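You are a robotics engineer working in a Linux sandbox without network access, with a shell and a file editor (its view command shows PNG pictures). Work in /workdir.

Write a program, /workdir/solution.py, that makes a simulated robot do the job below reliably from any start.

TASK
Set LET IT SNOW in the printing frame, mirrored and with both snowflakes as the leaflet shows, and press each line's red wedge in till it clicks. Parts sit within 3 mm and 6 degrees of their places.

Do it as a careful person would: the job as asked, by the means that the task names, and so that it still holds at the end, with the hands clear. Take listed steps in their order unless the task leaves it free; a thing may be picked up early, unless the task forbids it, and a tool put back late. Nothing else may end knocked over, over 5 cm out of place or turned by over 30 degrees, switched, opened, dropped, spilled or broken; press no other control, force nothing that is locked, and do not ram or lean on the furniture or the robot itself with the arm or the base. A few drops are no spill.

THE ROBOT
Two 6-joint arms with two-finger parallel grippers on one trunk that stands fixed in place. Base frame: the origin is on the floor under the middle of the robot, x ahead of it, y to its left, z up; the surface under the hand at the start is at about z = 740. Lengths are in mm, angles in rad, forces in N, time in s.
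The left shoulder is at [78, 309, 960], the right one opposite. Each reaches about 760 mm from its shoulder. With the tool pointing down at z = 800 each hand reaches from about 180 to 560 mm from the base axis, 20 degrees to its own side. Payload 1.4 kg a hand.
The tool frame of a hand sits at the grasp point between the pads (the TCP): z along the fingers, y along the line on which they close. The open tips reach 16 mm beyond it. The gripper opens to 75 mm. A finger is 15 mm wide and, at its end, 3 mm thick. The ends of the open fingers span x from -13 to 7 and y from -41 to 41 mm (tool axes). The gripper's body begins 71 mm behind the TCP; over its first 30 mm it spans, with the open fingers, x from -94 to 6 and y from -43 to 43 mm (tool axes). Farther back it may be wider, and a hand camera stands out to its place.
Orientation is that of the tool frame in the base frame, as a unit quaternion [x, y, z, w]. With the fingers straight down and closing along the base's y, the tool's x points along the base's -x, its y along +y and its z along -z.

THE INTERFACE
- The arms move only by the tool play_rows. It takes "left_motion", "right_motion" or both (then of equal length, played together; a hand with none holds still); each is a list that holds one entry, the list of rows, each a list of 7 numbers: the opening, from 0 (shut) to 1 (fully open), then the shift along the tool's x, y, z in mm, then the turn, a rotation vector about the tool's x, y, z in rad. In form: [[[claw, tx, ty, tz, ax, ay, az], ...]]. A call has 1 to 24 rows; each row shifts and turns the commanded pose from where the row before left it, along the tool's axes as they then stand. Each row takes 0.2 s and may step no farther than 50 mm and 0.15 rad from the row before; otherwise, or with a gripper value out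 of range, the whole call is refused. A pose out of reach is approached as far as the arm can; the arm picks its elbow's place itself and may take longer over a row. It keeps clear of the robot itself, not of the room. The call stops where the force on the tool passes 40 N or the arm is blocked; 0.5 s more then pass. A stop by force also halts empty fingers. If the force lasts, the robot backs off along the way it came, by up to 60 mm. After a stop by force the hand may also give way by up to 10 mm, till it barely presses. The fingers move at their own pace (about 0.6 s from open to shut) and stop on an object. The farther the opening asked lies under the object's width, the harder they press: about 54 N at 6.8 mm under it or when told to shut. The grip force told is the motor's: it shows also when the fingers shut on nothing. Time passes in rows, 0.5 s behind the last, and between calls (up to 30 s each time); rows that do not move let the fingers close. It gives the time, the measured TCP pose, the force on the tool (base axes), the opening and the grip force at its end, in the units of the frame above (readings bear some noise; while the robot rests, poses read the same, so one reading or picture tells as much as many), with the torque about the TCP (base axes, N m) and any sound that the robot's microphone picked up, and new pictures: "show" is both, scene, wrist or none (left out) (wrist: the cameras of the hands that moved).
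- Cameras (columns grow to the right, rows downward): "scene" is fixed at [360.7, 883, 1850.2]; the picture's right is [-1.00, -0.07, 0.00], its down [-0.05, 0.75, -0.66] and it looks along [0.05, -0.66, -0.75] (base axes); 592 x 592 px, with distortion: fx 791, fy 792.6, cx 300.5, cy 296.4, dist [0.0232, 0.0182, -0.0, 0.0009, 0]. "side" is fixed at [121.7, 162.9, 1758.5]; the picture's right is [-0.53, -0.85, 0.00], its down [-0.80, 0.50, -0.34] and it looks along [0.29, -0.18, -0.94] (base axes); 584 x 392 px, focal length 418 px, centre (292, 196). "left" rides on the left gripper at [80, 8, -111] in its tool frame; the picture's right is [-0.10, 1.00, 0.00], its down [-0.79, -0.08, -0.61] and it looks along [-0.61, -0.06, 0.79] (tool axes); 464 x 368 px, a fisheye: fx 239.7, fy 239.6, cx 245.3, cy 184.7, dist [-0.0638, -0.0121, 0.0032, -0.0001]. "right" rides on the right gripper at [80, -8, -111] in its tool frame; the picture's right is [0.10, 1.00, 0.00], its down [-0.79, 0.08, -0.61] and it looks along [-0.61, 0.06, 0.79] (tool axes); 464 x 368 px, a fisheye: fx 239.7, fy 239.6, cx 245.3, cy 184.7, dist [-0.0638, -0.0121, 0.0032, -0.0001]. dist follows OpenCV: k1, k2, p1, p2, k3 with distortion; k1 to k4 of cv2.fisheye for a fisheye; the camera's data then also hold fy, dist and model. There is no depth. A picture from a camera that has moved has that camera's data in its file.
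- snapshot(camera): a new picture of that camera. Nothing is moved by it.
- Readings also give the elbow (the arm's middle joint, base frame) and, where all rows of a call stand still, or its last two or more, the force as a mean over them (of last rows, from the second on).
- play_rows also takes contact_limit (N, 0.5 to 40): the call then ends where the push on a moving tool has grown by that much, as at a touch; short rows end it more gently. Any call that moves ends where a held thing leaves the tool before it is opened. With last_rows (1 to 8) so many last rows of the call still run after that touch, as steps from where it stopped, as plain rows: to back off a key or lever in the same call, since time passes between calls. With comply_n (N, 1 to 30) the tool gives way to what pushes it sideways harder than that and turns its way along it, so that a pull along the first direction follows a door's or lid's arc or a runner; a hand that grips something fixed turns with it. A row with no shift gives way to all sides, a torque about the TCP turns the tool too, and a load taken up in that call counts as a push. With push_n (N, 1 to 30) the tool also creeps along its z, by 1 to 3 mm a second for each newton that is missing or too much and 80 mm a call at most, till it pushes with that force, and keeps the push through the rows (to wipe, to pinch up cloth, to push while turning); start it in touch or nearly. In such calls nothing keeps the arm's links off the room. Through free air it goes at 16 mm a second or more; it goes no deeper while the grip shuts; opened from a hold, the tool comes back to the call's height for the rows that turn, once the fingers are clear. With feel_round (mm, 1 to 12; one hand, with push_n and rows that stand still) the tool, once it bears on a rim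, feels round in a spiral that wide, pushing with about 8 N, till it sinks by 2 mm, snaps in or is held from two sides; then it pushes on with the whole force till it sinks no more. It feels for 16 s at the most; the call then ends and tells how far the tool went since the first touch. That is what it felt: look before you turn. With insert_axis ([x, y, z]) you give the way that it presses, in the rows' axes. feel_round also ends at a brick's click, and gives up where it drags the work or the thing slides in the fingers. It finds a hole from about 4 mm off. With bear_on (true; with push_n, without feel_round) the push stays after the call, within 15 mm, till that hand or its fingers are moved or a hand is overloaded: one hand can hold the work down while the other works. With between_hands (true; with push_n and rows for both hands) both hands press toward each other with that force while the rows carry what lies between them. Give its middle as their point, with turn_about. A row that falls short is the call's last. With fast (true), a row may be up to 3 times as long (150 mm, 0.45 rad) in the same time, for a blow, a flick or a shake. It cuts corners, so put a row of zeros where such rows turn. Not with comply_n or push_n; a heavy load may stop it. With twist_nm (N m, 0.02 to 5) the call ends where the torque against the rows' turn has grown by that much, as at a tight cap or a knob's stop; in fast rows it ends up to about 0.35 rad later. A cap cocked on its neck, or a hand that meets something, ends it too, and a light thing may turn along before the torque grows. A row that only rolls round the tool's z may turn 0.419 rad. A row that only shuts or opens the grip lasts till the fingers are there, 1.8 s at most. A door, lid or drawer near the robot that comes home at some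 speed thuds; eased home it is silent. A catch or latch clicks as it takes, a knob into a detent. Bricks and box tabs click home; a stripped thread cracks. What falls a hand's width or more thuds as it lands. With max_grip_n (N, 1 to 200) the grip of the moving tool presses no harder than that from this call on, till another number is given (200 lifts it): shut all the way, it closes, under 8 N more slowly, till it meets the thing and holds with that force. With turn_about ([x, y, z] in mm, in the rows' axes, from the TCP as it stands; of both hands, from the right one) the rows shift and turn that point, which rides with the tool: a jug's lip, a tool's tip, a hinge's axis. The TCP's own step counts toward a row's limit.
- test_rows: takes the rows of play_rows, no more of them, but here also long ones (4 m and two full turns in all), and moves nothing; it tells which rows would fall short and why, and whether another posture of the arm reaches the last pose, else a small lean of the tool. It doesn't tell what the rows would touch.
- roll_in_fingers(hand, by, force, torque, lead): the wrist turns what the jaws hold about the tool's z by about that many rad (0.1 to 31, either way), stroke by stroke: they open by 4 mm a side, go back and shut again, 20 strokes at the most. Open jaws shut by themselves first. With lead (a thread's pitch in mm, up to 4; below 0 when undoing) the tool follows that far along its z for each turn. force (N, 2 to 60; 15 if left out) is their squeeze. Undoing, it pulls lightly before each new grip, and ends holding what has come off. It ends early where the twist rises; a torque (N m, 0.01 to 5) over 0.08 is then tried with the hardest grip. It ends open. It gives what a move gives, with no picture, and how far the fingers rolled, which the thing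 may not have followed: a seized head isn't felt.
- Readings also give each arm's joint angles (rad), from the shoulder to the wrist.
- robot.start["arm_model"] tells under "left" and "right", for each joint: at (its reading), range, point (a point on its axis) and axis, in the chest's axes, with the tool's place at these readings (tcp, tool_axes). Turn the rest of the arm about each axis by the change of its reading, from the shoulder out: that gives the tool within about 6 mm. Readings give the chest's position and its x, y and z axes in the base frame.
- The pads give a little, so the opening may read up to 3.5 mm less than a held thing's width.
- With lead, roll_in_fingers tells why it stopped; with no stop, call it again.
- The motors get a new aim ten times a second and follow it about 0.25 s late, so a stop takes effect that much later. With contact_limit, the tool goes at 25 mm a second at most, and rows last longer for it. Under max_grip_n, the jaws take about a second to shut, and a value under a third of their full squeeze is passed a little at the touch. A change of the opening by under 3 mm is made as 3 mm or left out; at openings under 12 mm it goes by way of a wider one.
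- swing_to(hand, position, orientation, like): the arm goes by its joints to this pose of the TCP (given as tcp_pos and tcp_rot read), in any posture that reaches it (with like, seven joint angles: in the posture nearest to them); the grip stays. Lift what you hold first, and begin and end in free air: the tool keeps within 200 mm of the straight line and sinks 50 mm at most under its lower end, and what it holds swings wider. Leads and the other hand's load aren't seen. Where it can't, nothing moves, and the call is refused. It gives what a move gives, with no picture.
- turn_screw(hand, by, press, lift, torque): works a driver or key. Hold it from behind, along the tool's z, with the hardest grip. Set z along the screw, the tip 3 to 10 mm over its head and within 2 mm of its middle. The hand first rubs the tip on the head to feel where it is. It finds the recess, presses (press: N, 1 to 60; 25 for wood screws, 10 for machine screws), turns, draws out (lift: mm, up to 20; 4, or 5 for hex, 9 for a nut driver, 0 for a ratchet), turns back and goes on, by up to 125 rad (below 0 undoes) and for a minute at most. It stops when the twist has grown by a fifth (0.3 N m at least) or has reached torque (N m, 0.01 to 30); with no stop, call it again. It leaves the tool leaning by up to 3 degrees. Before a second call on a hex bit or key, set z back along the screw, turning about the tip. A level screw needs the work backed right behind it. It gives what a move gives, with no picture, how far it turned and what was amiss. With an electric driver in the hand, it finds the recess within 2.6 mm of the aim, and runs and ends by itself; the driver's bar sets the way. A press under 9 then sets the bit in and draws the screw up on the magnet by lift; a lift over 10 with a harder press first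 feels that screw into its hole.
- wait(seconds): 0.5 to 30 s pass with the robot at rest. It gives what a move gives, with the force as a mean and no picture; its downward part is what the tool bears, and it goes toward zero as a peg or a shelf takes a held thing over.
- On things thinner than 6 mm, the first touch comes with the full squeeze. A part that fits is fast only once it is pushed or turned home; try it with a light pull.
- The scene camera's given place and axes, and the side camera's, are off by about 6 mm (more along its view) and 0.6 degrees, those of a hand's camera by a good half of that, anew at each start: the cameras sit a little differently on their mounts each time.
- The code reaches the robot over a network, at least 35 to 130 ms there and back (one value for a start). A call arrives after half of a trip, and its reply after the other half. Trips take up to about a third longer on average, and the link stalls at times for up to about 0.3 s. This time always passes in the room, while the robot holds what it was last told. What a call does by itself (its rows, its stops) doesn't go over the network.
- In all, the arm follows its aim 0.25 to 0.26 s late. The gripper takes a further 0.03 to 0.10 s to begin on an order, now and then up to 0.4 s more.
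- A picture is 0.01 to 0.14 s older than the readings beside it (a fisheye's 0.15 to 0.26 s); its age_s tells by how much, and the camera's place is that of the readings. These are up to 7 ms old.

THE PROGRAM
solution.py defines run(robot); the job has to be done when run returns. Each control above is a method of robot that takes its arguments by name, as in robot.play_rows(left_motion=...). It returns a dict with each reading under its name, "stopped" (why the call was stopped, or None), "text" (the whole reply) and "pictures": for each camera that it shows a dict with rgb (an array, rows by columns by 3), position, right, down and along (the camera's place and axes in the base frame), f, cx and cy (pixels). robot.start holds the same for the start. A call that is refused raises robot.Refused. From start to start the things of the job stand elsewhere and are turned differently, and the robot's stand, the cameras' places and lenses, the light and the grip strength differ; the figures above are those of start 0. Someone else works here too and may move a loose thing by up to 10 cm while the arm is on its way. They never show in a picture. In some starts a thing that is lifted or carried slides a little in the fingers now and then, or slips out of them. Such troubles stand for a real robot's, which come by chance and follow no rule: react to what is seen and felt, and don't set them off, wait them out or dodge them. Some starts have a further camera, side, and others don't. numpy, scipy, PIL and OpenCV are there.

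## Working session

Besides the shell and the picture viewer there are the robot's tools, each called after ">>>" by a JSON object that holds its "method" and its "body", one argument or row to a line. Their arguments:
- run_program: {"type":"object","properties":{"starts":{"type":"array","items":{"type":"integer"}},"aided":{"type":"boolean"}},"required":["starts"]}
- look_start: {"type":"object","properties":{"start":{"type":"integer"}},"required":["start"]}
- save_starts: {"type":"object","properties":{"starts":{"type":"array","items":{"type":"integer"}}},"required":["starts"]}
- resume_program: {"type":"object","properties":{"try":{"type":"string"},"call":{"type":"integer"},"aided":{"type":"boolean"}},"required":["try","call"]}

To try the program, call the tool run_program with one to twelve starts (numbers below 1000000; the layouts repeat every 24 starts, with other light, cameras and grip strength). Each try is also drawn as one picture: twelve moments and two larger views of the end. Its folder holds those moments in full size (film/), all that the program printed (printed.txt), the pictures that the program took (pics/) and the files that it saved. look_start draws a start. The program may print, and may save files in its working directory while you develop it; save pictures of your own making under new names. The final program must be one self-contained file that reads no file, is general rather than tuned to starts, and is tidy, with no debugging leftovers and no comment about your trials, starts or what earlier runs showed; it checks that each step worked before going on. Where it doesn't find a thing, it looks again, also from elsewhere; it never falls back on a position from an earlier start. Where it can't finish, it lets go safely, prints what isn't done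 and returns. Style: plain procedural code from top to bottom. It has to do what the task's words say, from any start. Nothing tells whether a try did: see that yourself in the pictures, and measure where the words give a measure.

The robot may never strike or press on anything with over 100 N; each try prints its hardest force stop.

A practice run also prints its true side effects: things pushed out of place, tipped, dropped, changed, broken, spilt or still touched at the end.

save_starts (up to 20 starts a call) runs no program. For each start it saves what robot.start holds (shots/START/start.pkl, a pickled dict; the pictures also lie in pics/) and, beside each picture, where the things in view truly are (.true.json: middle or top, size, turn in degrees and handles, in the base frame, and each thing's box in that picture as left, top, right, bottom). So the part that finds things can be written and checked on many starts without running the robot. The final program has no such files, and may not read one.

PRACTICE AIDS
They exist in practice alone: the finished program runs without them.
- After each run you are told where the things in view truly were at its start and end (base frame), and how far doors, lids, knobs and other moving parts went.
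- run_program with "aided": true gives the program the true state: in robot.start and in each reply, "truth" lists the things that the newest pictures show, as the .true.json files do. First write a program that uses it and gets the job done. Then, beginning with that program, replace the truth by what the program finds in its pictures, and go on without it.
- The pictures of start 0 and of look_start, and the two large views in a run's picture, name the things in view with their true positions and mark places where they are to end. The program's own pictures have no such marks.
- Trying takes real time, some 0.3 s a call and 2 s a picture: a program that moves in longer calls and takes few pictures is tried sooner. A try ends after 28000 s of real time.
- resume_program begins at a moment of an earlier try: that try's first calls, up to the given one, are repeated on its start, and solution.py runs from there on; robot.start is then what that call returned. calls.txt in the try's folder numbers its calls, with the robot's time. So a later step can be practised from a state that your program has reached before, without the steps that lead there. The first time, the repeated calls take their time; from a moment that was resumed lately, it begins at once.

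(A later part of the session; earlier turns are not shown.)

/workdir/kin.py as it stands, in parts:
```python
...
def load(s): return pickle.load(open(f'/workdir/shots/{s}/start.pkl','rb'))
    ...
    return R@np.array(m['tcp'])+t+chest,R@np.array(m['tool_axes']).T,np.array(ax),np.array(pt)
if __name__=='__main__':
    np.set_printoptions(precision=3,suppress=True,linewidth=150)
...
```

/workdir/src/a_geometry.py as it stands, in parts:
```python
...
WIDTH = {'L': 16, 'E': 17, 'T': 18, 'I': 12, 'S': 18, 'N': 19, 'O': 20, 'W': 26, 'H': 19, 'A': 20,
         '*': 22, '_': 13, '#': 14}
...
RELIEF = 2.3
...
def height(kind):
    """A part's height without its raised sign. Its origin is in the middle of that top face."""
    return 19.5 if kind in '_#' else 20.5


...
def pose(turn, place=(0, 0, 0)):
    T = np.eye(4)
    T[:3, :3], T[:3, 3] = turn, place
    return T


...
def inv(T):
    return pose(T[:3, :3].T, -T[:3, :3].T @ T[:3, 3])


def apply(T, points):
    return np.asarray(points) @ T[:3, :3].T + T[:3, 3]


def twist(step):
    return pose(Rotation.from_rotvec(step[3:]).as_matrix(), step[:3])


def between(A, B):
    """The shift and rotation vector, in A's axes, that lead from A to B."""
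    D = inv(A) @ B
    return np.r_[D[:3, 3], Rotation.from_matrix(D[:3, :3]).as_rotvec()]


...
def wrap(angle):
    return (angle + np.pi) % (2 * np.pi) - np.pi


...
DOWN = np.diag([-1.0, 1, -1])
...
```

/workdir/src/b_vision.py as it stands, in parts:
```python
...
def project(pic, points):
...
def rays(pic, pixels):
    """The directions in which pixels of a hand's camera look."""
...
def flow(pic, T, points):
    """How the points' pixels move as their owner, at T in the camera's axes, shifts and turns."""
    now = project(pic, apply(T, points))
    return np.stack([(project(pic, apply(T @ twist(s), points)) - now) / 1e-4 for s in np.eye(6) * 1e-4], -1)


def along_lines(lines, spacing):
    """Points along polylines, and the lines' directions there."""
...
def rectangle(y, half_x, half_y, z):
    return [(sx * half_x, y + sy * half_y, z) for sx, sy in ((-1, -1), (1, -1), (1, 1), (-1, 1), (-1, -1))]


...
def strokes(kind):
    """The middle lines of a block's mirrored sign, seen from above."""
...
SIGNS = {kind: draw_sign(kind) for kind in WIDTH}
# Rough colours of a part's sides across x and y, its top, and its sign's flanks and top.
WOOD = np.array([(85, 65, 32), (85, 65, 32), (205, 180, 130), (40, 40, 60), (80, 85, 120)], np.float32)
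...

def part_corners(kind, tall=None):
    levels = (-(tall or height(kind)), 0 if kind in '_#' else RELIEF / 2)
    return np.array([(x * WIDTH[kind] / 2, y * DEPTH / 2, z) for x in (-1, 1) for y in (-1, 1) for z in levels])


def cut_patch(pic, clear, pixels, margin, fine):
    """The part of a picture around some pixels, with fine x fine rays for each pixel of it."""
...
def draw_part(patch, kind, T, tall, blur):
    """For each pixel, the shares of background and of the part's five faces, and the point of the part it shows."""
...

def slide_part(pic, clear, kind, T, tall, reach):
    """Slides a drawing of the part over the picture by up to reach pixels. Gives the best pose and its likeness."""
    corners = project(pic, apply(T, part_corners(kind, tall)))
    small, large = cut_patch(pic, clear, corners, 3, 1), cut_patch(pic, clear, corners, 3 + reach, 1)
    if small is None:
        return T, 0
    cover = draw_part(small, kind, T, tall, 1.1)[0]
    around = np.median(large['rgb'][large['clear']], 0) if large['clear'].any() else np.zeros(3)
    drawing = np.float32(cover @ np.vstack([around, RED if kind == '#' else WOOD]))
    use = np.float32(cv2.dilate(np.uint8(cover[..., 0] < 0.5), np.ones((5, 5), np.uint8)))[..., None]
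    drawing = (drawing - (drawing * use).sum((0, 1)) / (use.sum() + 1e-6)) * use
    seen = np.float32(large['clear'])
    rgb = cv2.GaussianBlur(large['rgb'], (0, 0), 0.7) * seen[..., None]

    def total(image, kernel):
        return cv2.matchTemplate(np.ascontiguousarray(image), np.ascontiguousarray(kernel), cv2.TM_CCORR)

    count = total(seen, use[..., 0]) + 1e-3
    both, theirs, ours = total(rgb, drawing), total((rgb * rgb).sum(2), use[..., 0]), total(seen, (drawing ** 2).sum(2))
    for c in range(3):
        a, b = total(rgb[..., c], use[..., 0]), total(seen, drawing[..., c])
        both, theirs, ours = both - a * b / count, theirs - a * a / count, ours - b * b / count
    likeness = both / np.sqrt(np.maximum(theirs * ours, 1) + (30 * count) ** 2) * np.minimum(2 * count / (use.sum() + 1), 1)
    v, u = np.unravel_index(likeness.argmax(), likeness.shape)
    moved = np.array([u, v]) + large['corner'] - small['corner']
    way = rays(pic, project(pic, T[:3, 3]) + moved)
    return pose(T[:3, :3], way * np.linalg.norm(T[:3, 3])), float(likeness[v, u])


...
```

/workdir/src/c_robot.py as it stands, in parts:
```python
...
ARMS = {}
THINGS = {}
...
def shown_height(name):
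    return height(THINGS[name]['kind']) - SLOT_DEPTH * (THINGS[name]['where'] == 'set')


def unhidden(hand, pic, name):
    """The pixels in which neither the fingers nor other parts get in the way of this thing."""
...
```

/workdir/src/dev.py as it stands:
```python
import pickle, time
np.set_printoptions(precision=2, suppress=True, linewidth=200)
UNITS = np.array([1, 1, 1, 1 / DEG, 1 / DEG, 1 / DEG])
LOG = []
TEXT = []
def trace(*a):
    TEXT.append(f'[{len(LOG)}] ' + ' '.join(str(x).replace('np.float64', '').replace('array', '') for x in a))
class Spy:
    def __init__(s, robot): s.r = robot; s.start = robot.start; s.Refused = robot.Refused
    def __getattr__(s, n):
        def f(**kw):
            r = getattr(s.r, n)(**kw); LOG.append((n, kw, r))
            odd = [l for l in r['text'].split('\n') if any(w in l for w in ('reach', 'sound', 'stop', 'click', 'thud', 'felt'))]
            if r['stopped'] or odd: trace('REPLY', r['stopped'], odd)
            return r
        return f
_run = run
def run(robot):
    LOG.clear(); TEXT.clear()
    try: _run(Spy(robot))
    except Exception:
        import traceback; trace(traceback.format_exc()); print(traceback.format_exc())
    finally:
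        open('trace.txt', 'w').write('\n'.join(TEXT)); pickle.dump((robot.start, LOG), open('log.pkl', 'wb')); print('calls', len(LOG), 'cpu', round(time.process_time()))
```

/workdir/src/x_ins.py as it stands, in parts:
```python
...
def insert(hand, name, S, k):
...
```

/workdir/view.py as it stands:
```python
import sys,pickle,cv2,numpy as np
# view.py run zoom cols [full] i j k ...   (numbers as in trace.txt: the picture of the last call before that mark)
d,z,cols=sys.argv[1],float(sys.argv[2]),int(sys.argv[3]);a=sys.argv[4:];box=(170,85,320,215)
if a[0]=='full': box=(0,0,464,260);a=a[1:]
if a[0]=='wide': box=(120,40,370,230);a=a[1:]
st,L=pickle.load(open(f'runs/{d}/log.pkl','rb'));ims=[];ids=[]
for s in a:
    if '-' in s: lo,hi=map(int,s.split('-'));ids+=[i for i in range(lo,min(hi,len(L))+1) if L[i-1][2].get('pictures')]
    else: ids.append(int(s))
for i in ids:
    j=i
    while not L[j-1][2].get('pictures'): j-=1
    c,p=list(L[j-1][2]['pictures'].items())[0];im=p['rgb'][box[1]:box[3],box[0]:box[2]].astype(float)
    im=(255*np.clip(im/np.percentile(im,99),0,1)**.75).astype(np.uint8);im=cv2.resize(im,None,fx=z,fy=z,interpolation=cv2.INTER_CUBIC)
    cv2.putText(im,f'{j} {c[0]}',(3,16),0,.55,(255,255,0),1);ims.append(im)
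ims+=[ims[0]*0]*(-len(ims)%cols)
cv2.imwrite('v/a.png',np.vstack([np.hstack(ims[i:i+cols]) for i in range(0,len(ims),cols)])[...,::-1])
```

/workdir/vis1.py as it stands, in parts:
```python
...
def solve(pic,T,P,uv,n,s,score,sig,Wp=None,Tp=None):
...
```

View /workdir/v/a.png

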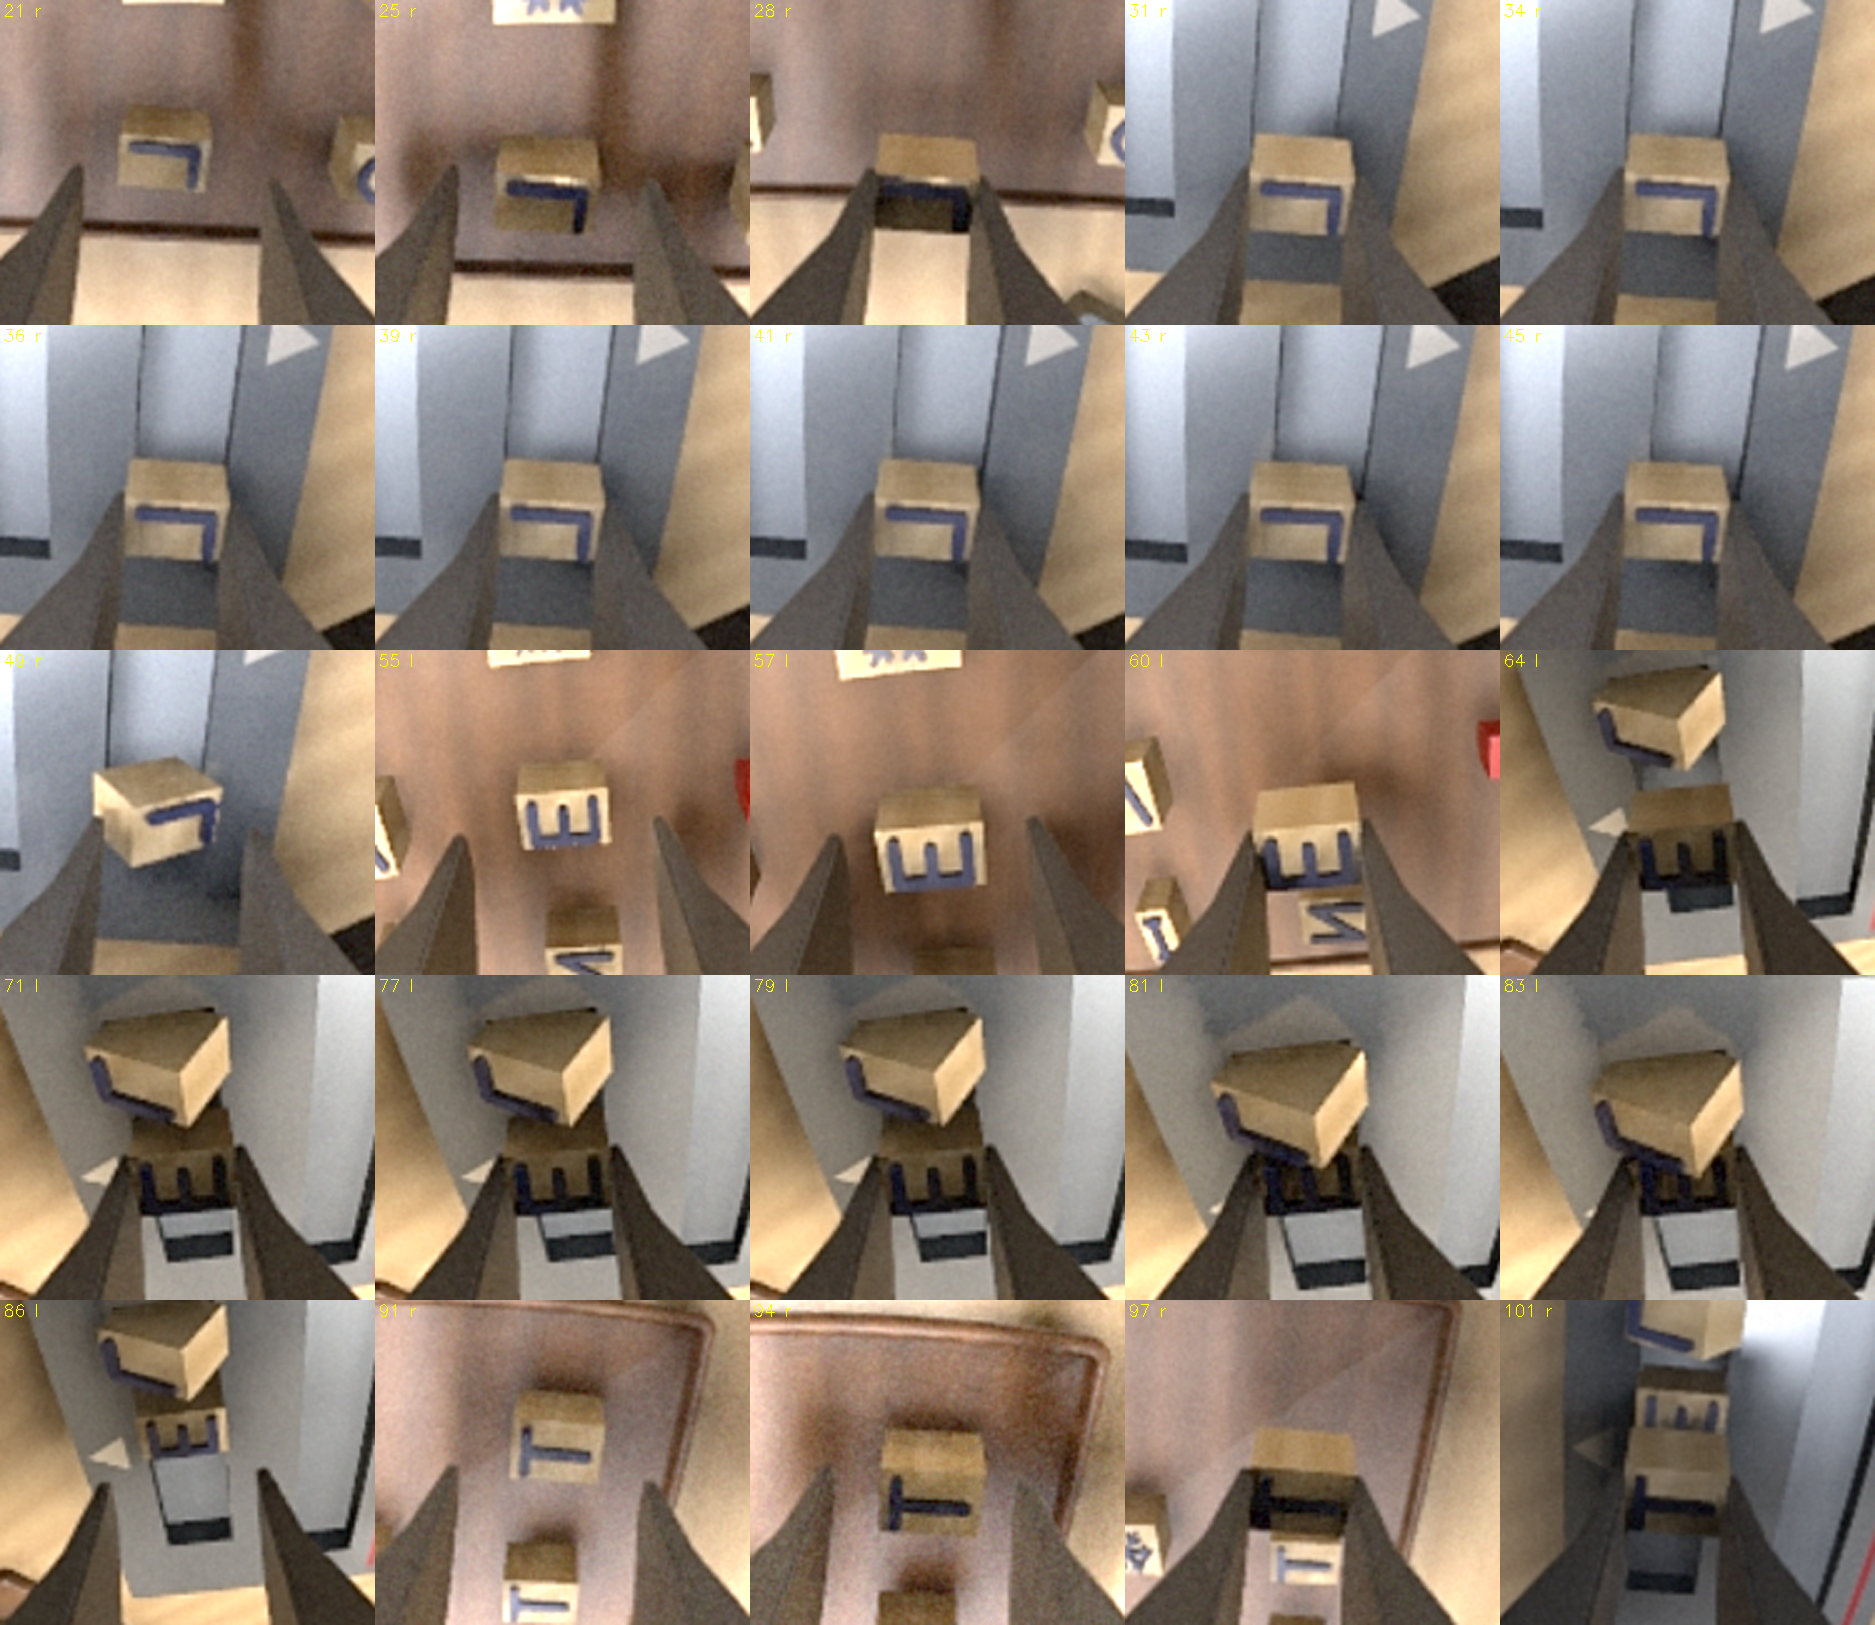

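```bash
cd /workdir; cat >> src/dev.py <<'E'
CASES = []
_track, _plate = track_part, fit_plate
def track_part(hand, pic, name, expected, spread, *a, **k):
    fit = _track(hand, pic, name, expected, spread, *a, **k)
    CASES.append(dict(what='held' if ARMS[hand]['held'] == name else THINGS[name]['where'], n=len(LOG), pic=pic, clear=np.packbits(unhidden(hand, pic, name)), kind=THINGS[name]['kind'], guess=expected, spread=spread, blur=ARMS[hand]['blur'], tall=shown_height(name), fit=fit, mount=ARMS[hand]['mount']))
    return fit
def fit_plate(pic, clear, kind, guess, spread):
    fit = _plate(pic, clear, kind, guess, spread)
    CASES.append(dict(what='plate', n=len(LOG), pic=pic, clear=np.packbits(clear), kind=kind, guess=guess, spread=spread, fit=fit))
    return fit
E
sed -i 's/pickle.dump((robot.start, LOG), open/pickle.dump((robot.start, LOG, CASES), open/; s/LOG.clear(); TEXT.clear()/LOG.clear(); TEXT.clear(); CASES.clear()/' src/dev.py
sed -i "s/^st,L=pickle.load(open(f'runs\/{d}\/log.pkl','rb'))/st,L=pickle.load(open(f'runs\/{d}\/log.pkl','rb'))[:2]/" view.py
cat src/a_geometry.py src/b_vision.py src/c_robot.py src/x_exp.py src/x_ins.py src/dev.py > solution.py
cat > replay.py <<'E'
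import sys,pickle,os
sys.path.insert(0,'/workdir');import solution
st,L=pickle.load(open(f'/workdir/runs/{sys.argv[1]}/log.pkl','rb'))[:2]
class R:
    start=st;Refused=KeyError;i=0
    def __getattr__(s,n):
        def f(**kw):
            e=L[s.i];s.i+=1
            if e[0]!=n: raise SystemExit(f'diverged at {s.i}')
            return e[2]
        return f
os.makedirs('/workdir/runs/replay',exist_ok=True);os.chdir('/workdir/runs/replay');solution.run(R())
E
python replay.py 008_start2; cp runs/replay/log.pkl runs/008_start2/log.pkl; grep -n -A22 '===== #' runs/008_start2/trace.txt | cut -c1-170; tail -12 runs/008_start2/trace.txt | cut -c1-900; grep REPLY runs/008_start2/trace.txt | cut -c1-300; python - <<'E'
import pickle
st,L,C=pickle.load(open('/workdir/runs/008_start2/log.pkl','rb'))
for n,k,r in L:
    if 'feel_round' in k: print([l for l in r['text'].split('\n') if not l.startswith(('left','right','chest'))])
E
```

```text
calls 380 cpu 18
276:[331] ===== #13 right
277-[332] REPLY None ['stops so far: 1, the hardest at 40 N']
278-[333] REPLY None ['stops so far: 1, the hardest at 40 N']
279-[334] REPLY None ['stops so far: 1, the hardest at 40 N']
280-[335] part #13 0.45 (0.37, (37.1), ([ -5.8 , -13.47,   0.28,  -1.84,  -0.64,   0.62]))
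281-[335] part S8 0.82 (0.04, (1.5), ([-2.96,  0.17,  0.28, -0.72,  1.18, -0.65]))
282-[336] REPLY None ['stops so far: 1, the hardest at 40 N']
283-[336] after glide [-0.99  1.78 -0.73  0.6   0.08 -0.14]
284-[337] REPLY None ['stops so far: 1, the hardest at 40 N']
285-[338] REPLY None ['stops so far: 1, the hardest at 40 N']
286-[339] REPLY None ['stops so far: 1, the hardest at 40 N']
287-[340] REPLY None ['stops so far: 1, the hardest at 40 N']
288-[341] REPLY None ['stops so far: 1, the hardest at 40 N']
289-[342] REPLY None ['stops so far: 1, the hardest at 40 N']
290-[343] part #13 0.48 (0.25, (2.6), ([ 3.38,  0.57,  2.1 , -1.19, -0.44, -0.48]))
291-[343] settled True 6 [-3.47 -1.49  1.4   0.15 -0.24 -0.82]
292-[344] REPLY None ['stops so far: 1, the hardest at 40 N']
293-[345] REPLY None ['stops so far: 1, the hardest at 40 N']
294-[346] REPLY None ['stops so far: 1, the hardest at 40 N']
295-[347] REPLY None ['stops so far: 1, the hardest at 40 N']
296-[348] REPLY None ['stops so far: 1, the hardest at 40 N']
297-[349] REPLY None ['stops so far: 1, the hardest at 40 N']
298-[350] part #13 0.45 (0.4, (13.8), ([-5.92, -0.4 ,  0.26, -1.87,  1.97, -0.36]))
[374] REPLY None ['stops so far: 1, the hardest at 40 N']
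[375] REPLY None ['stops so far: 1, the hardest at 40 N']
[376] REPLY None ['stops so far: 1, the hardest at 40 N']
[377] plate frame ((0.91), (4.1), ([ 0.07,  2.34,  0.31,  0.39, -0.16, -0.08]))
[377] part #13 0.66 (0.17, (173.0), ([ 4.99, -6.1 ,  4.03,  1.03, -0.52,  2.32]))
[378] REPLY None ['stops so far: 1, the hardest at 40 N']
[379] REPLY None ['stops so far: 1, the hardest at 40 N']
[380] REPLY None ['stops so far: 1, the hardest at 40 N']
[380] [[    4.41     5.32     3.09     2.13    -9.35   -42.27     0.02    -0.01    -0.       0.02    -0.04    -0.07     2.95     1.24     1.19     0.73     0.27     1.02     0.      -1.41     1.41
      4.21    -0.22     0.    1335.35   292.46 -1055.21]
 [    8.01    -0.97    15.71   -11.79   -28.14   -55.45    -0.06    -0.08    -0.      -0.2     -0.13     0.       0.57     0.85     1.21     0.76     0.62     0.02     0.       0.72    -0.19
     -0.86    -3.15     0.    1647.75  -895.67   508.94]] [({1: ([ 8.65, 38.96,  5.02, 29.47, 20.  , 18.38]), -1: ([11.01, 33.87, 21.22, 29.33, 21.81, 13.36])}, {1: ([  9.  , 128.76,  47.11,   6.73,  41.01,  26.44]), -1: ([ 9.  , 30.  , 28.81, 97.46, 37.67, 19.18])}), ({1: ([ 8.34, 30.16, 12.79, 33.19, 14.31, 18.06]), -1: ([ 9.84, 34.42, 18.44, 32.28, 16.5 , 16.6 ])}, {1: ([17.71, 80.52, 13.04, 27.7 , 18.87, 17.68]), -1: ([ 2.63, 32.5 , 25.1 , 37.32, 19.51, 19.76])})]
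[254] REPLY stopped in row 2 (left hand): the force on the tool passed its limit at 40 N (the readings are from after the stop); the commanded pose is now the measured one ['stops so far: 1, the hardest at 40 N', 'stopped in row 2 (left hand): the force on the tool passed its limit at 40 N (the read
[255] REPLY None ['stops so far: 1, the hardest at 40 N']
[256] REPLY None ['stops so far: 1, the hardest at 40 N']
[258] REPLY None ['stops so far: 1, the hardest at 40 N']
[259] REPLY None ['stops so far: 1, the hardest at 40 N']
[260] REPLY None ['stops so far: 1, the hardest at 40 N']
[261] REPLY None ['stops so far: 1, the hardest at 40 N']
[263] REPLY None ['stops so far: 1, the hardest at 40 N']
[264] REPLY None ['stops so far: 1, the hardest at 40 N']
[265] REPLY None ['stops so far: 1, the hardest at 40 N']
[266] REPLY None ['stops so far: 1, the hardest at 40 N']
[267] REPLY None ['stops so far: 1, the hardest at 40 N']
[268] REPLY None ['stops so far: 1, the hardest at 40 N']
[269] REPLY None ['stops so far: 1, the hardest at 40 N']
[270] REPLY None ['stops so far: 1, the hardest at 40 N']
[271] REPLY None ['stops so far: 1, the hardest at 40 N']
[273] REPLY None ['stops so far: 1, the hardest at 40 N']
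[274] REPLY None ['stops so far: 1, the hardest at 40 N']
[276] REPLY None ['stops so far: 1, the hardest at 40 N']
[277] REPLY None ['stops so far: 1, the hardest at 40 N']
[278] REPLY None ['stops so far: 1, the hardest at 40 N']
[280] REPLY None ['stops so far: 1, the hardest at 40 N']
[281] REPLY None ['stops so far: 1, the hardest at 40 N']
[282] REPLY None ['stops so far: 1, the hardest at 40 N']
[283] REPLY None ['stops so far: 1, the hardest at 40 N']
[284] REPLY None ['stops so far: 1, the hardest at 40 N']
[285] REPLY None ['stops so far: 1, the hardest at 40 N']
[286] REPLY None ['stops so far: 1, the hardest at 40 N']
[287] REPLY None ['stops so far: 1, the hardest at 40 N']
[288] REPLY None ['stops so far: 1, the hardest at 40 N']
[289] REPLY None ['stops so far: 1, the hardest at 40 N']
[290] REPLY None ['stops so far: 1, the hardest at 40 N']
[292] REPLY None ['stops so far: 1, the hardest at 40 N']
[293] REPLY None ['stops so far: 1, the hardest at 40 N']
[294] REPLY None ['stops so far: 1, the hardest at 40 N']
[295] REPLY None ['stops so far: 1, the hardest at 40 N']
[296] REPLY None ['stops so far: 1, the hardest at 40 N']
[297] REPLY None ['stops so far: 1, the hardest at 40 N']
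[299] REPLY None ['stops so far: 1, the hardest at 40 N']
[300] REPLY None ['stops so far: 1, the hardest at 40 N']
[301] REPLY None ['stops so far: 1, the hardest at 40 N']
[302] REPLY None ['stops so far: 1, the hardest at 40 N']
[303] REPLY None ['stops so far: 1, the hardest at 40 N']
[304] REPLY None ['stops so far: 1, the hardest at 40 N']
[305] REPLY None ['stops so far: 1, the hardest at 40 N']
[306] REPLY None ['stops so far: 1, the hardest at 40 N']
[307] REPLY None ['stops so far: 1, the hardest at 40 N']
[308] REPLY None ['stops so far: 1, the hardest at 40 N']
[310] REPLY None ['stops so far: 1, the hardest at 40 N']
[311] REPLY None ['stops so far: 1, the hardest at 40 N']
[312] REPLY None ['stops so far: 1, the hardest at 40 N']
[313] REPLY None ['stops so far: 1, the hardest at 40 N']
[314] REPLY None ['stops so far: 1, the hardest at 40 N']
[315] REPLY None ['stops so far: 1, the hardest at 40 N']
[316] REPLY None ['stops so far: 1, the hardest at 40 N']
[317] REPLY None ['stops so far: 1, the hardest at 40 N']
[318] REPLY None ['stops so far: 1, the hardest at 40 N']
[319] REPLY None ['stops so far: 1, the hardest at 40 N']
[321] REPLY None ['stops so far: 1, the hardest at 40 N']
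[323] REPLY None ['stops so far: 1, the hardest at 40 N']
[325] REPLY None ['stops so far: 1, the hardest at 40 N']
[327] REPLY None ['stops so far: 1, the hardest at 40 N']
[328] REPLY None ['stops so far: 1, the hardest at 40 N']
[329] REPLY None ['stops so far: 1, the hardest at 40 N']
[331] REPLY None ['stops so far: 1, the hardest at 40 N']
[332] REPLY None ['stops so far: 1, the hardest at 40 N']
[333] REPLY None ['stops so far: 1, the hardest at 40 N']
[334] REPLY None ['stops so far: 1, the hardest at 40 N']
[336] REPLY None ['stops so far: 1, the hardest at 40 N']
[337] REPLY None ['stops so far: 1, the hardest at 40 N']
[338] REPLY None ['stops so far: 1, the hardest at 40 N']
[339] REPLY None ['stops so far: 1, the hardest at 40 N']
[340] REPLY None ['stops so far: 1, the hardest at 40 N']
[341] REPLY None ['stops so far: 1, the hardest at 40 N']
[342] REPLY None ['stops so far: 1, the hardest at 40 N']
[344] REPLY None ['stops so far: 1, the hardest at 40 N']
[345] REPLY None ['stops so far: 1, the hardest at 40 N']
[346] REPLY None ['stops so far: 1, the hardest at 40 N']
[347] REPLY None ['stops so far: 1, the hardest at 40 N']
[348] REPLY None ['stops so far: 1, the hardest at 40 N']
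[349] REPLY None ['stops so far: 1, the hardest at 40 N']
[351] REPLY None ['stops so far: 1, the hardest at 40 N']
[352] REPLY None ['stops so far: 1, the hardest at 40 N']
[354] REPLY None ['stops so far: 1, the hardest at 40 N']
[355] REPLY None ['stops so far: 1, the hardest at 40 N']
[356] REPLY None ['stops so far: 1, the hardest at 40 N']
[358] REPLY None ['stops so far: 1, the hardest at 40 N']
[359] REPLY None ['stops so far: 1, the hardest at 40 N']
[360] REPLY None ['stops so far: 1, the hardest at 40 N']
[361] REPLY None ['stops so far: 1, the hardest at 40 N']
[362] REPLY None ['stops so far: 1, the hardest at 40 N']
[363] REPLY None ['stops so far: 1, the hardest at 40 N']
[364] REPLY None ['stops so far: 1, the hardest at 40 N']
[365] REPLY None ['stops so far: 1, the hardest at 40 N']
[366] REPLY None ['stops so far: 1, the hardest at 40 N']
[367] REPLY None ['stops so far: 1, the hardest at 40 N']
[368] REPLY None ['stops so far: 1, the hardest at 40 N']
[370] REPLY None ['stops so far: 1, the hardest at 40 N']
[372] REPLY None ['stops so far: 1, the hardest at 40 N']
[374] REPLY None ['stops so far: 1, the hardest at 40 N']
[375] REPLY None ['stops so far: 1, the hardest at 40 N']
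[376] REPLY None ['stops so far: 1, the hardest at 40 N']
[378] REPLY None ['stops so far: 1, the hardest at 40 N']
[379] REPLY None ['stops so far: 1, the hardest at 40 N']
[380] REPLY None ['stops so far: 1, the hardest at 40 N']
['clock: 95.9', 'the right tool went since the first touch: [0.2, 0.7, -1.1]']
['clock: 258.5', 'the right tool went since the first touch: [0.0, -0.2, -0.7]']
['clock: 411.7', 'the left tool went since the first touch: [-0.1, 0.2, -0.2]']
['clock: 524.3', 'the right tool went since the first touch: [-0.6, 0.4, -2.2]', 'stops so far: 1, the hardest at 40 N']
['clock: 605.7', 'the right tool went since the first touch: [-3.4, -2.9, -4.5]', 'stops so far: 1, the hardest at 40 N']
```

```bash
cd /workdir; sed -i "s/if any(w in l for w in ('reach', 'sound', 'stop', 'click', 'thud', 'felt'))\]/if not l.startswith(('left_', 'right_', 'chest', 'clock', 'stops so', 'stopped', 'left joints', 'right joints', 'truth')) and l.strip() and '.png' not in l]/; s/trace('REPLY', r\['stopped'\], odd)/trace('REPLY', r['stopped'], str(odd)[:200])/" src/dev.py
python - <<'E'
s=open('/workdir/src/b_vision.py').read()
a=s.index('# Rough colours');b=s.index('def part_corners')
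s=s[:a]+'''# How yellow and how red a part's faces are, in light or shade: its sides across x and y, its top, and its sign.
WOOD = np.float32([(0.26, 0.1), (0.26, 0.1), (0.19, 0.07), (-0.12, 0), (-0.15, -0.02)])
RED = np.float32([(0, 0.55), (0, 0.55), (0, 0.5), (0, 0), (0, 0)])


def tints(rgb):
    """How yellow, how red and how bright pixels are."""
    r, g, b = np.moveaxis(rgb, -1, 0)
    return np.stack([(g - b) / (g + b + 12), (r - g) / (r + g + 12), np.log(r + g + b + 30)], -1)


'''+s[b:]
a=s.index('def slide_part')
s=s[:a]+'''def likeness_map(small, large, kind, T, tall):
    """How like the large patch is a drawing of the part on the small one, for each place that this can slide to."""
    cover = np.maximum(draw_part(small, kind, T, tall, 1.1)[0], 0)
    cover[..., 0] *= cv2.dilate(np.uint8(cover[..., 0] < 0.5), np.ones((5, 5), np.uint8))
    seen = np.float32(large['clear'])
    tint = tints(cv2.GaussianBlur(large['rgb'], (0, 0), 0.7))
    around = np.median(tint[large['clear']], 0) if seen.any() else np.zeros(3, np.float32)
    tint = (tint - around) * seen[..., None]
    expected = np.vstack([(0, 0), (RED if kind == '#' else WOOD) - around[:2]]).astype(np.float32)
    drawing, use = cover @ expected, cover.sum(2)

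    def total(image, kernel):
        return cv2.matchTemplate(np.ascontiguousarray(image), np.ascontiguousarray(kernel), cv2.TM_CCORR)

    count = total(seen, use) + 1e-3
    both, theirs = total(tint[..., :2], drawing), total((tint[..., :2] ** 2).sum(2), use)
    ours = total(seen, (drawing ** 2).sum(2) / (use + 1e-6))
    for c in range(2):
        a, b = total(tint[..., c], use), total(seen, drawing[..., c])
        both, theirs, ours = both - a * b / count, theirs - a * a / count, ours - b * b / count
    by_tint = both / np.sqrt((np.maximum(theirs, 0) + 2e-4 * count) * (np.maximum(ours, 0) + 1e-4 * count))
    mean = total(tint[..., 2], use) ** 2 / count
    faces = [cover[..., i] for i in range(4)] + [cover[..., 4] + cover[..., 5]]
    by_faces = sum(total(tint[..., 2], face) ** 2 / (total(seen, face) + 1) for face in faces)
    by_light = np.clip((by_faces - mean) / (total(tint[..., 2] ** 2, use) - mean + 0.01 * count), 0, 1)
    return (0.6 * by_tint + 0.4 * np.sqrt(by_light)) * np.minimum(2.5 * count / (use.sum() + 1), 1)


def slide_part(pic, clear, kind, T, tall, reach):
    """Slides a drawing of the part over the picture by up to reach pixels. Gives the best pose and its likeness."""
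    corners = project(pic, apply(T, part_corners(kind, tall)))
    small, large = cut_patch(pic, clear, corners, 3, 1), cut_patch(pic, clear, corners, 3 + reach, 1)
    if small is None:
        return T, 0
    likeness = likeness_map(small, large, kind, T, tall)
    v, u = np.unravel_index(likeness.argmax(), likeness.shape)
    way = rays(pic, project(pic, T[:3, 3]) + np.array([u, v]) + large['corner'] - small['corner'])
    return pose(T[:3, :3], way * np.linalg.norm(T[:3, 3])), float(likeness[v, u])


def tents(shape, count):
    """Overlapping bumps on a count x count grid over an image."""
    v, u = (np.maximum(0, 1 - abs(np.linspace(0, count - 1, n)[:, None] - np.arange(count))) for n in shape)
    return (v[:, None, :, None] * u[None, :, None, :]).reshape(*shape, -1)


def fit_part(pic, clear, kind, guess, spread, blur, start=None, tall=None):
    """A part's pose in the camera's axes, its information and the share of the contrast that it leaves unexplained."""
    T, tall, prior = guess if start is None else start, tall or height(kind), np.linalg.inv(spread)
    patch = cut_patch(pic, clear, project(pic, apply(T, part_corners(kind, tall))), 7, 3)
    if patch is None:
        return None
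    shape = patch['clear'].shape
    shading = [np.dstack([np.ones(shape), tents(shape, n)]) for n in (7, 3, 3, 4, 2, 3)]
    owner = np.repeat(np.arange(6), [s.shape[2] for s in shading])
    ridge = np.diag(np.concatenate([np.r_[0.01, np.full(s.shape[2] - 1, 0.7)] for s in shading]))
    shading = np.dstack(shading)
    noise = 9 + (0.04 * cv2.GaussianBlur(patch['rgb'].max(2), (0, 0), 1.5)) ** 2
    for turn in range(12):
        cover, points = draw_part(patch, kind, T, tall, blur)
        use = (cv2.dilate(np.uint8(cover[..., 0] < 0.5), np.ones((7, 7), np.uint8)) > 0) & patch['clear']
        if use.sum() < 100:
            return None
        ramps, seen = shading[use], patch['rgb'][use]
        basis = cover[use][:, owner] * ramps
        weight = trust = noise[use].mean() / noise[use]
        for _ in range(2):
            weighted = basis.T * weight
            blend = np.linalg.solve(weighted @ basis + ridge, weighted)
            colours = blend @ seen
            miss = seen - basis @ colours
            error = (miss * miss).sum(1) * trust
            weight = trust / (1 + error / (8 * np.median(error) + 1))
        F = flow(pic, T, points[use])
        down, right = ((slope[use][:, owner] * ramps) @ colours for slope in np.gradient(cover, axis=(0, 1)))
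        J = -(right[:, :, None] * F[:, None, 0] + down[:, :, None] * F[:, None, 1]).reshape(len(seen), -1)
        J = (J - basis @ (blend @ J)).reshape(-1, 6)
        w = np.repeat(weight, 3) / (4 * np.mean(error * weight / trust))
        info = J.T @ (J * w[:, None])
        step = np.linalg.solve(info + prior, J.T @ (w * miss.ravel()) - prior @ between(guess, T))
        T = T @ twist(step)
        if turn > 0 and abs(step * [1, 1, 1, 15, 15, 15]).max() < 0.04:
            break
    contrast = (((seen - np.average(seen, 0, trust)) ** 2).sum(1) * trust).mean()
    return T, info, float(error.mean() / contrast)


'''
open('/workdir/src/b_vision.py','w').write(s)
E
cat > tv.py <<'E'
import os;os.environ['OMP_NUM_THREADS']='1'
exec(open('src/a_geometry.py').read()+open('src/b_vision.py').read())
import pickle,time,sys
np.set_printoptions(precision=2,suppress=True,linewidth=170)
UNITS=np.array([1,1,1,57.3,57.3,57.3])
def outline(c,T,z=2.5,col=(0,255,0),im=None):
    pic=c['pic'];u=project(pic,c['guess'][:3,3]);u0,v0=int(u[0])-50,int(u[1])-55
    if im is None:
        im=cv2.getRectSubPix(pic['rgb'],(100,100),(u0+49.5,v0+49.5)).astype(float);im=cv2.resize((255*np.clip(im/np.percentile(im,99),0,1)**.75).astype(np.uint8),None,fx=z,fy=z,interpolation=cv2.INTER_CUBIC)
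    if T is not None:
        w=WIDTH[c['kind']]/2
        P=along_lines([rectangle(0,w,12,0),rectangle(0,w,12,-c['tall'])]+[[(x,y,RELIEF) for x,y in s] for s in strokes(c['kind'])],3)[0]
        for p in project(pic,apply(T,P)): cv2.circle(im,tuple(np.int32(((p-[u0,v0]+.5)*z-.5)*16)),10,col,-1,cv2.LINE_AA,4)
    return im
def clear_of(c): s=c['pic']['rgb'].shape[:2];return np.unpackbits(c['clear'])[:s[0]*s[1]].reshape(s)
def sheet(ims,cols=7):
    ims=ims+[ims[0]*0]*(-len(ims)%cols);cv2.imwrite('v/a.png',np.vstack([np.hstack(ims[i:i+cols]) for i in range(0,len(ims),cols)])[...,::-1])
if __name__=='__main__':
    C=pickle.load(open(f'runs/{sys.argv[1]}/log.pkl','rb'))[2];ims=[];t=time.time()
    want=set()
    for s in sys.argv[2:]: a=s.split('-');want|=set(range(int(a[0]),int(a[-1])+1))
    for c in C:
        if c['what']=='plate' or c['n'] not in want: continue
        cl=clear_of(c);reach=np.clip(3*np.sqrt(c['spread'][:3,:3].diagonal().max())*240/np.linalg.norm(c['guess'][:3,3]),4,30)
        st,lk=slide_part(c['pic'],cl,c['kind'],c['guess'],c['tall'],int(reach));f=fit_part(c['pic'],cl,c['kind'],c['guess'],c['spread'],c['blur'],st,c['tall'])
        im=outline(c,f and f[0]);cv2.putText(im,f"{c['n']} {c['kind']} {lk:.2f} {f[2] if f else 9:.2f}",(3,16),0,.55,(255,255,0),1);ims.append(im)
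        if f and c['what']=='held': g=c['mount']@f[0];print(c['n'],c['kind'],g[:3,3],wrap(np.array(Rotation.from_matrix((np.diag([1,-1,-1])if g[0,0]>0 else DOWN)@g[:3,:3]).as_rotvec()))*57.3,np.sqrt(np.diag(np.linalg.inv(f[1]+1e-6*np.eye(6))))*UNITS)
    print((time.time()-t)/len(ims));sheet(ims)
E
python tv.py 008_start2 21-60 91-101 163-172 193-202
```

```text
28 L [-2.08  0.15 11.41] [ 0.73 -2.03  0.43] [0.28 0.09 0.37 0.63 0.33 0.54]
31 L [-0.73  0.01  9.68] [0.1  0.1  0.34] [0.18 0.04 0.29 0.27 0.19 0.27]
34 L [-0.74  0.01  9.69] [0.15 0.49 0.35] [0.2  0.04 0.32 0.34 0.24 0.3 ]
36 L [-0.65 -0.04  9.55] [0.6  0.4  0.38] [0.21 0.04 0.34 0.35 0.25 0.31]
39 L [-0.73 -0.    9.67] [0.26 0.54 0.36] [0.2  0.04 0.32 0.34 0.24 0.3 ]
41 L [-0.64 -0.02  9.52] [0.33 0.24 0.36] [0.2  0.04 0.32 0.33 0.24 0.3 ]
43 L [-0.62  0.05  8.96] [1.62 1.11 0.92] [0.2  0.05 0.34 0.41 0.25 0.33]
45 L [-0.59  0.04  8.95] [1.4  1.22 0.89] [0.2  0.04 0.33 0.43 0.26 0.34]
60 E [1.33 0.05 6.52] [-0.4  -0.83  0.43] [0.13 0.02 0.21 0.27 0.19 0.21]
97 T [-0.37 -0.13 10.23] [-0.41 -0.4  -0.25] [0.28 0.05 0.43 0.71 0.31 0.48]
101 T [ 0.13 -0.36  8.96] [-0.63 -2.09 -0.33] [0.32 0.04 0.46 0.42 0.39 0.36]
168 _ [-0.87 -0.23  8.18] [-0.02 -1.28 -0.24] [0.47 0.21 0.77 0.87 0.49 0.57]
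172 _ [0.04 0.08 6.87] [-0.28 -1.78 -0.03] [0.4  0.2  0.61 0.9  0.56 0.64]
199 I [-0.87 -0.2   9.43] [-0.21  0.62  0.02] [0.36 0.09 0.53 0.99 0.44 0.72]
202 I [-0.3   0.08  7.94] [ 0.06  1.36 -0.19] [0.41 0.07 0.59 0.46 0.45 0.62]
0.08602898185317581
```

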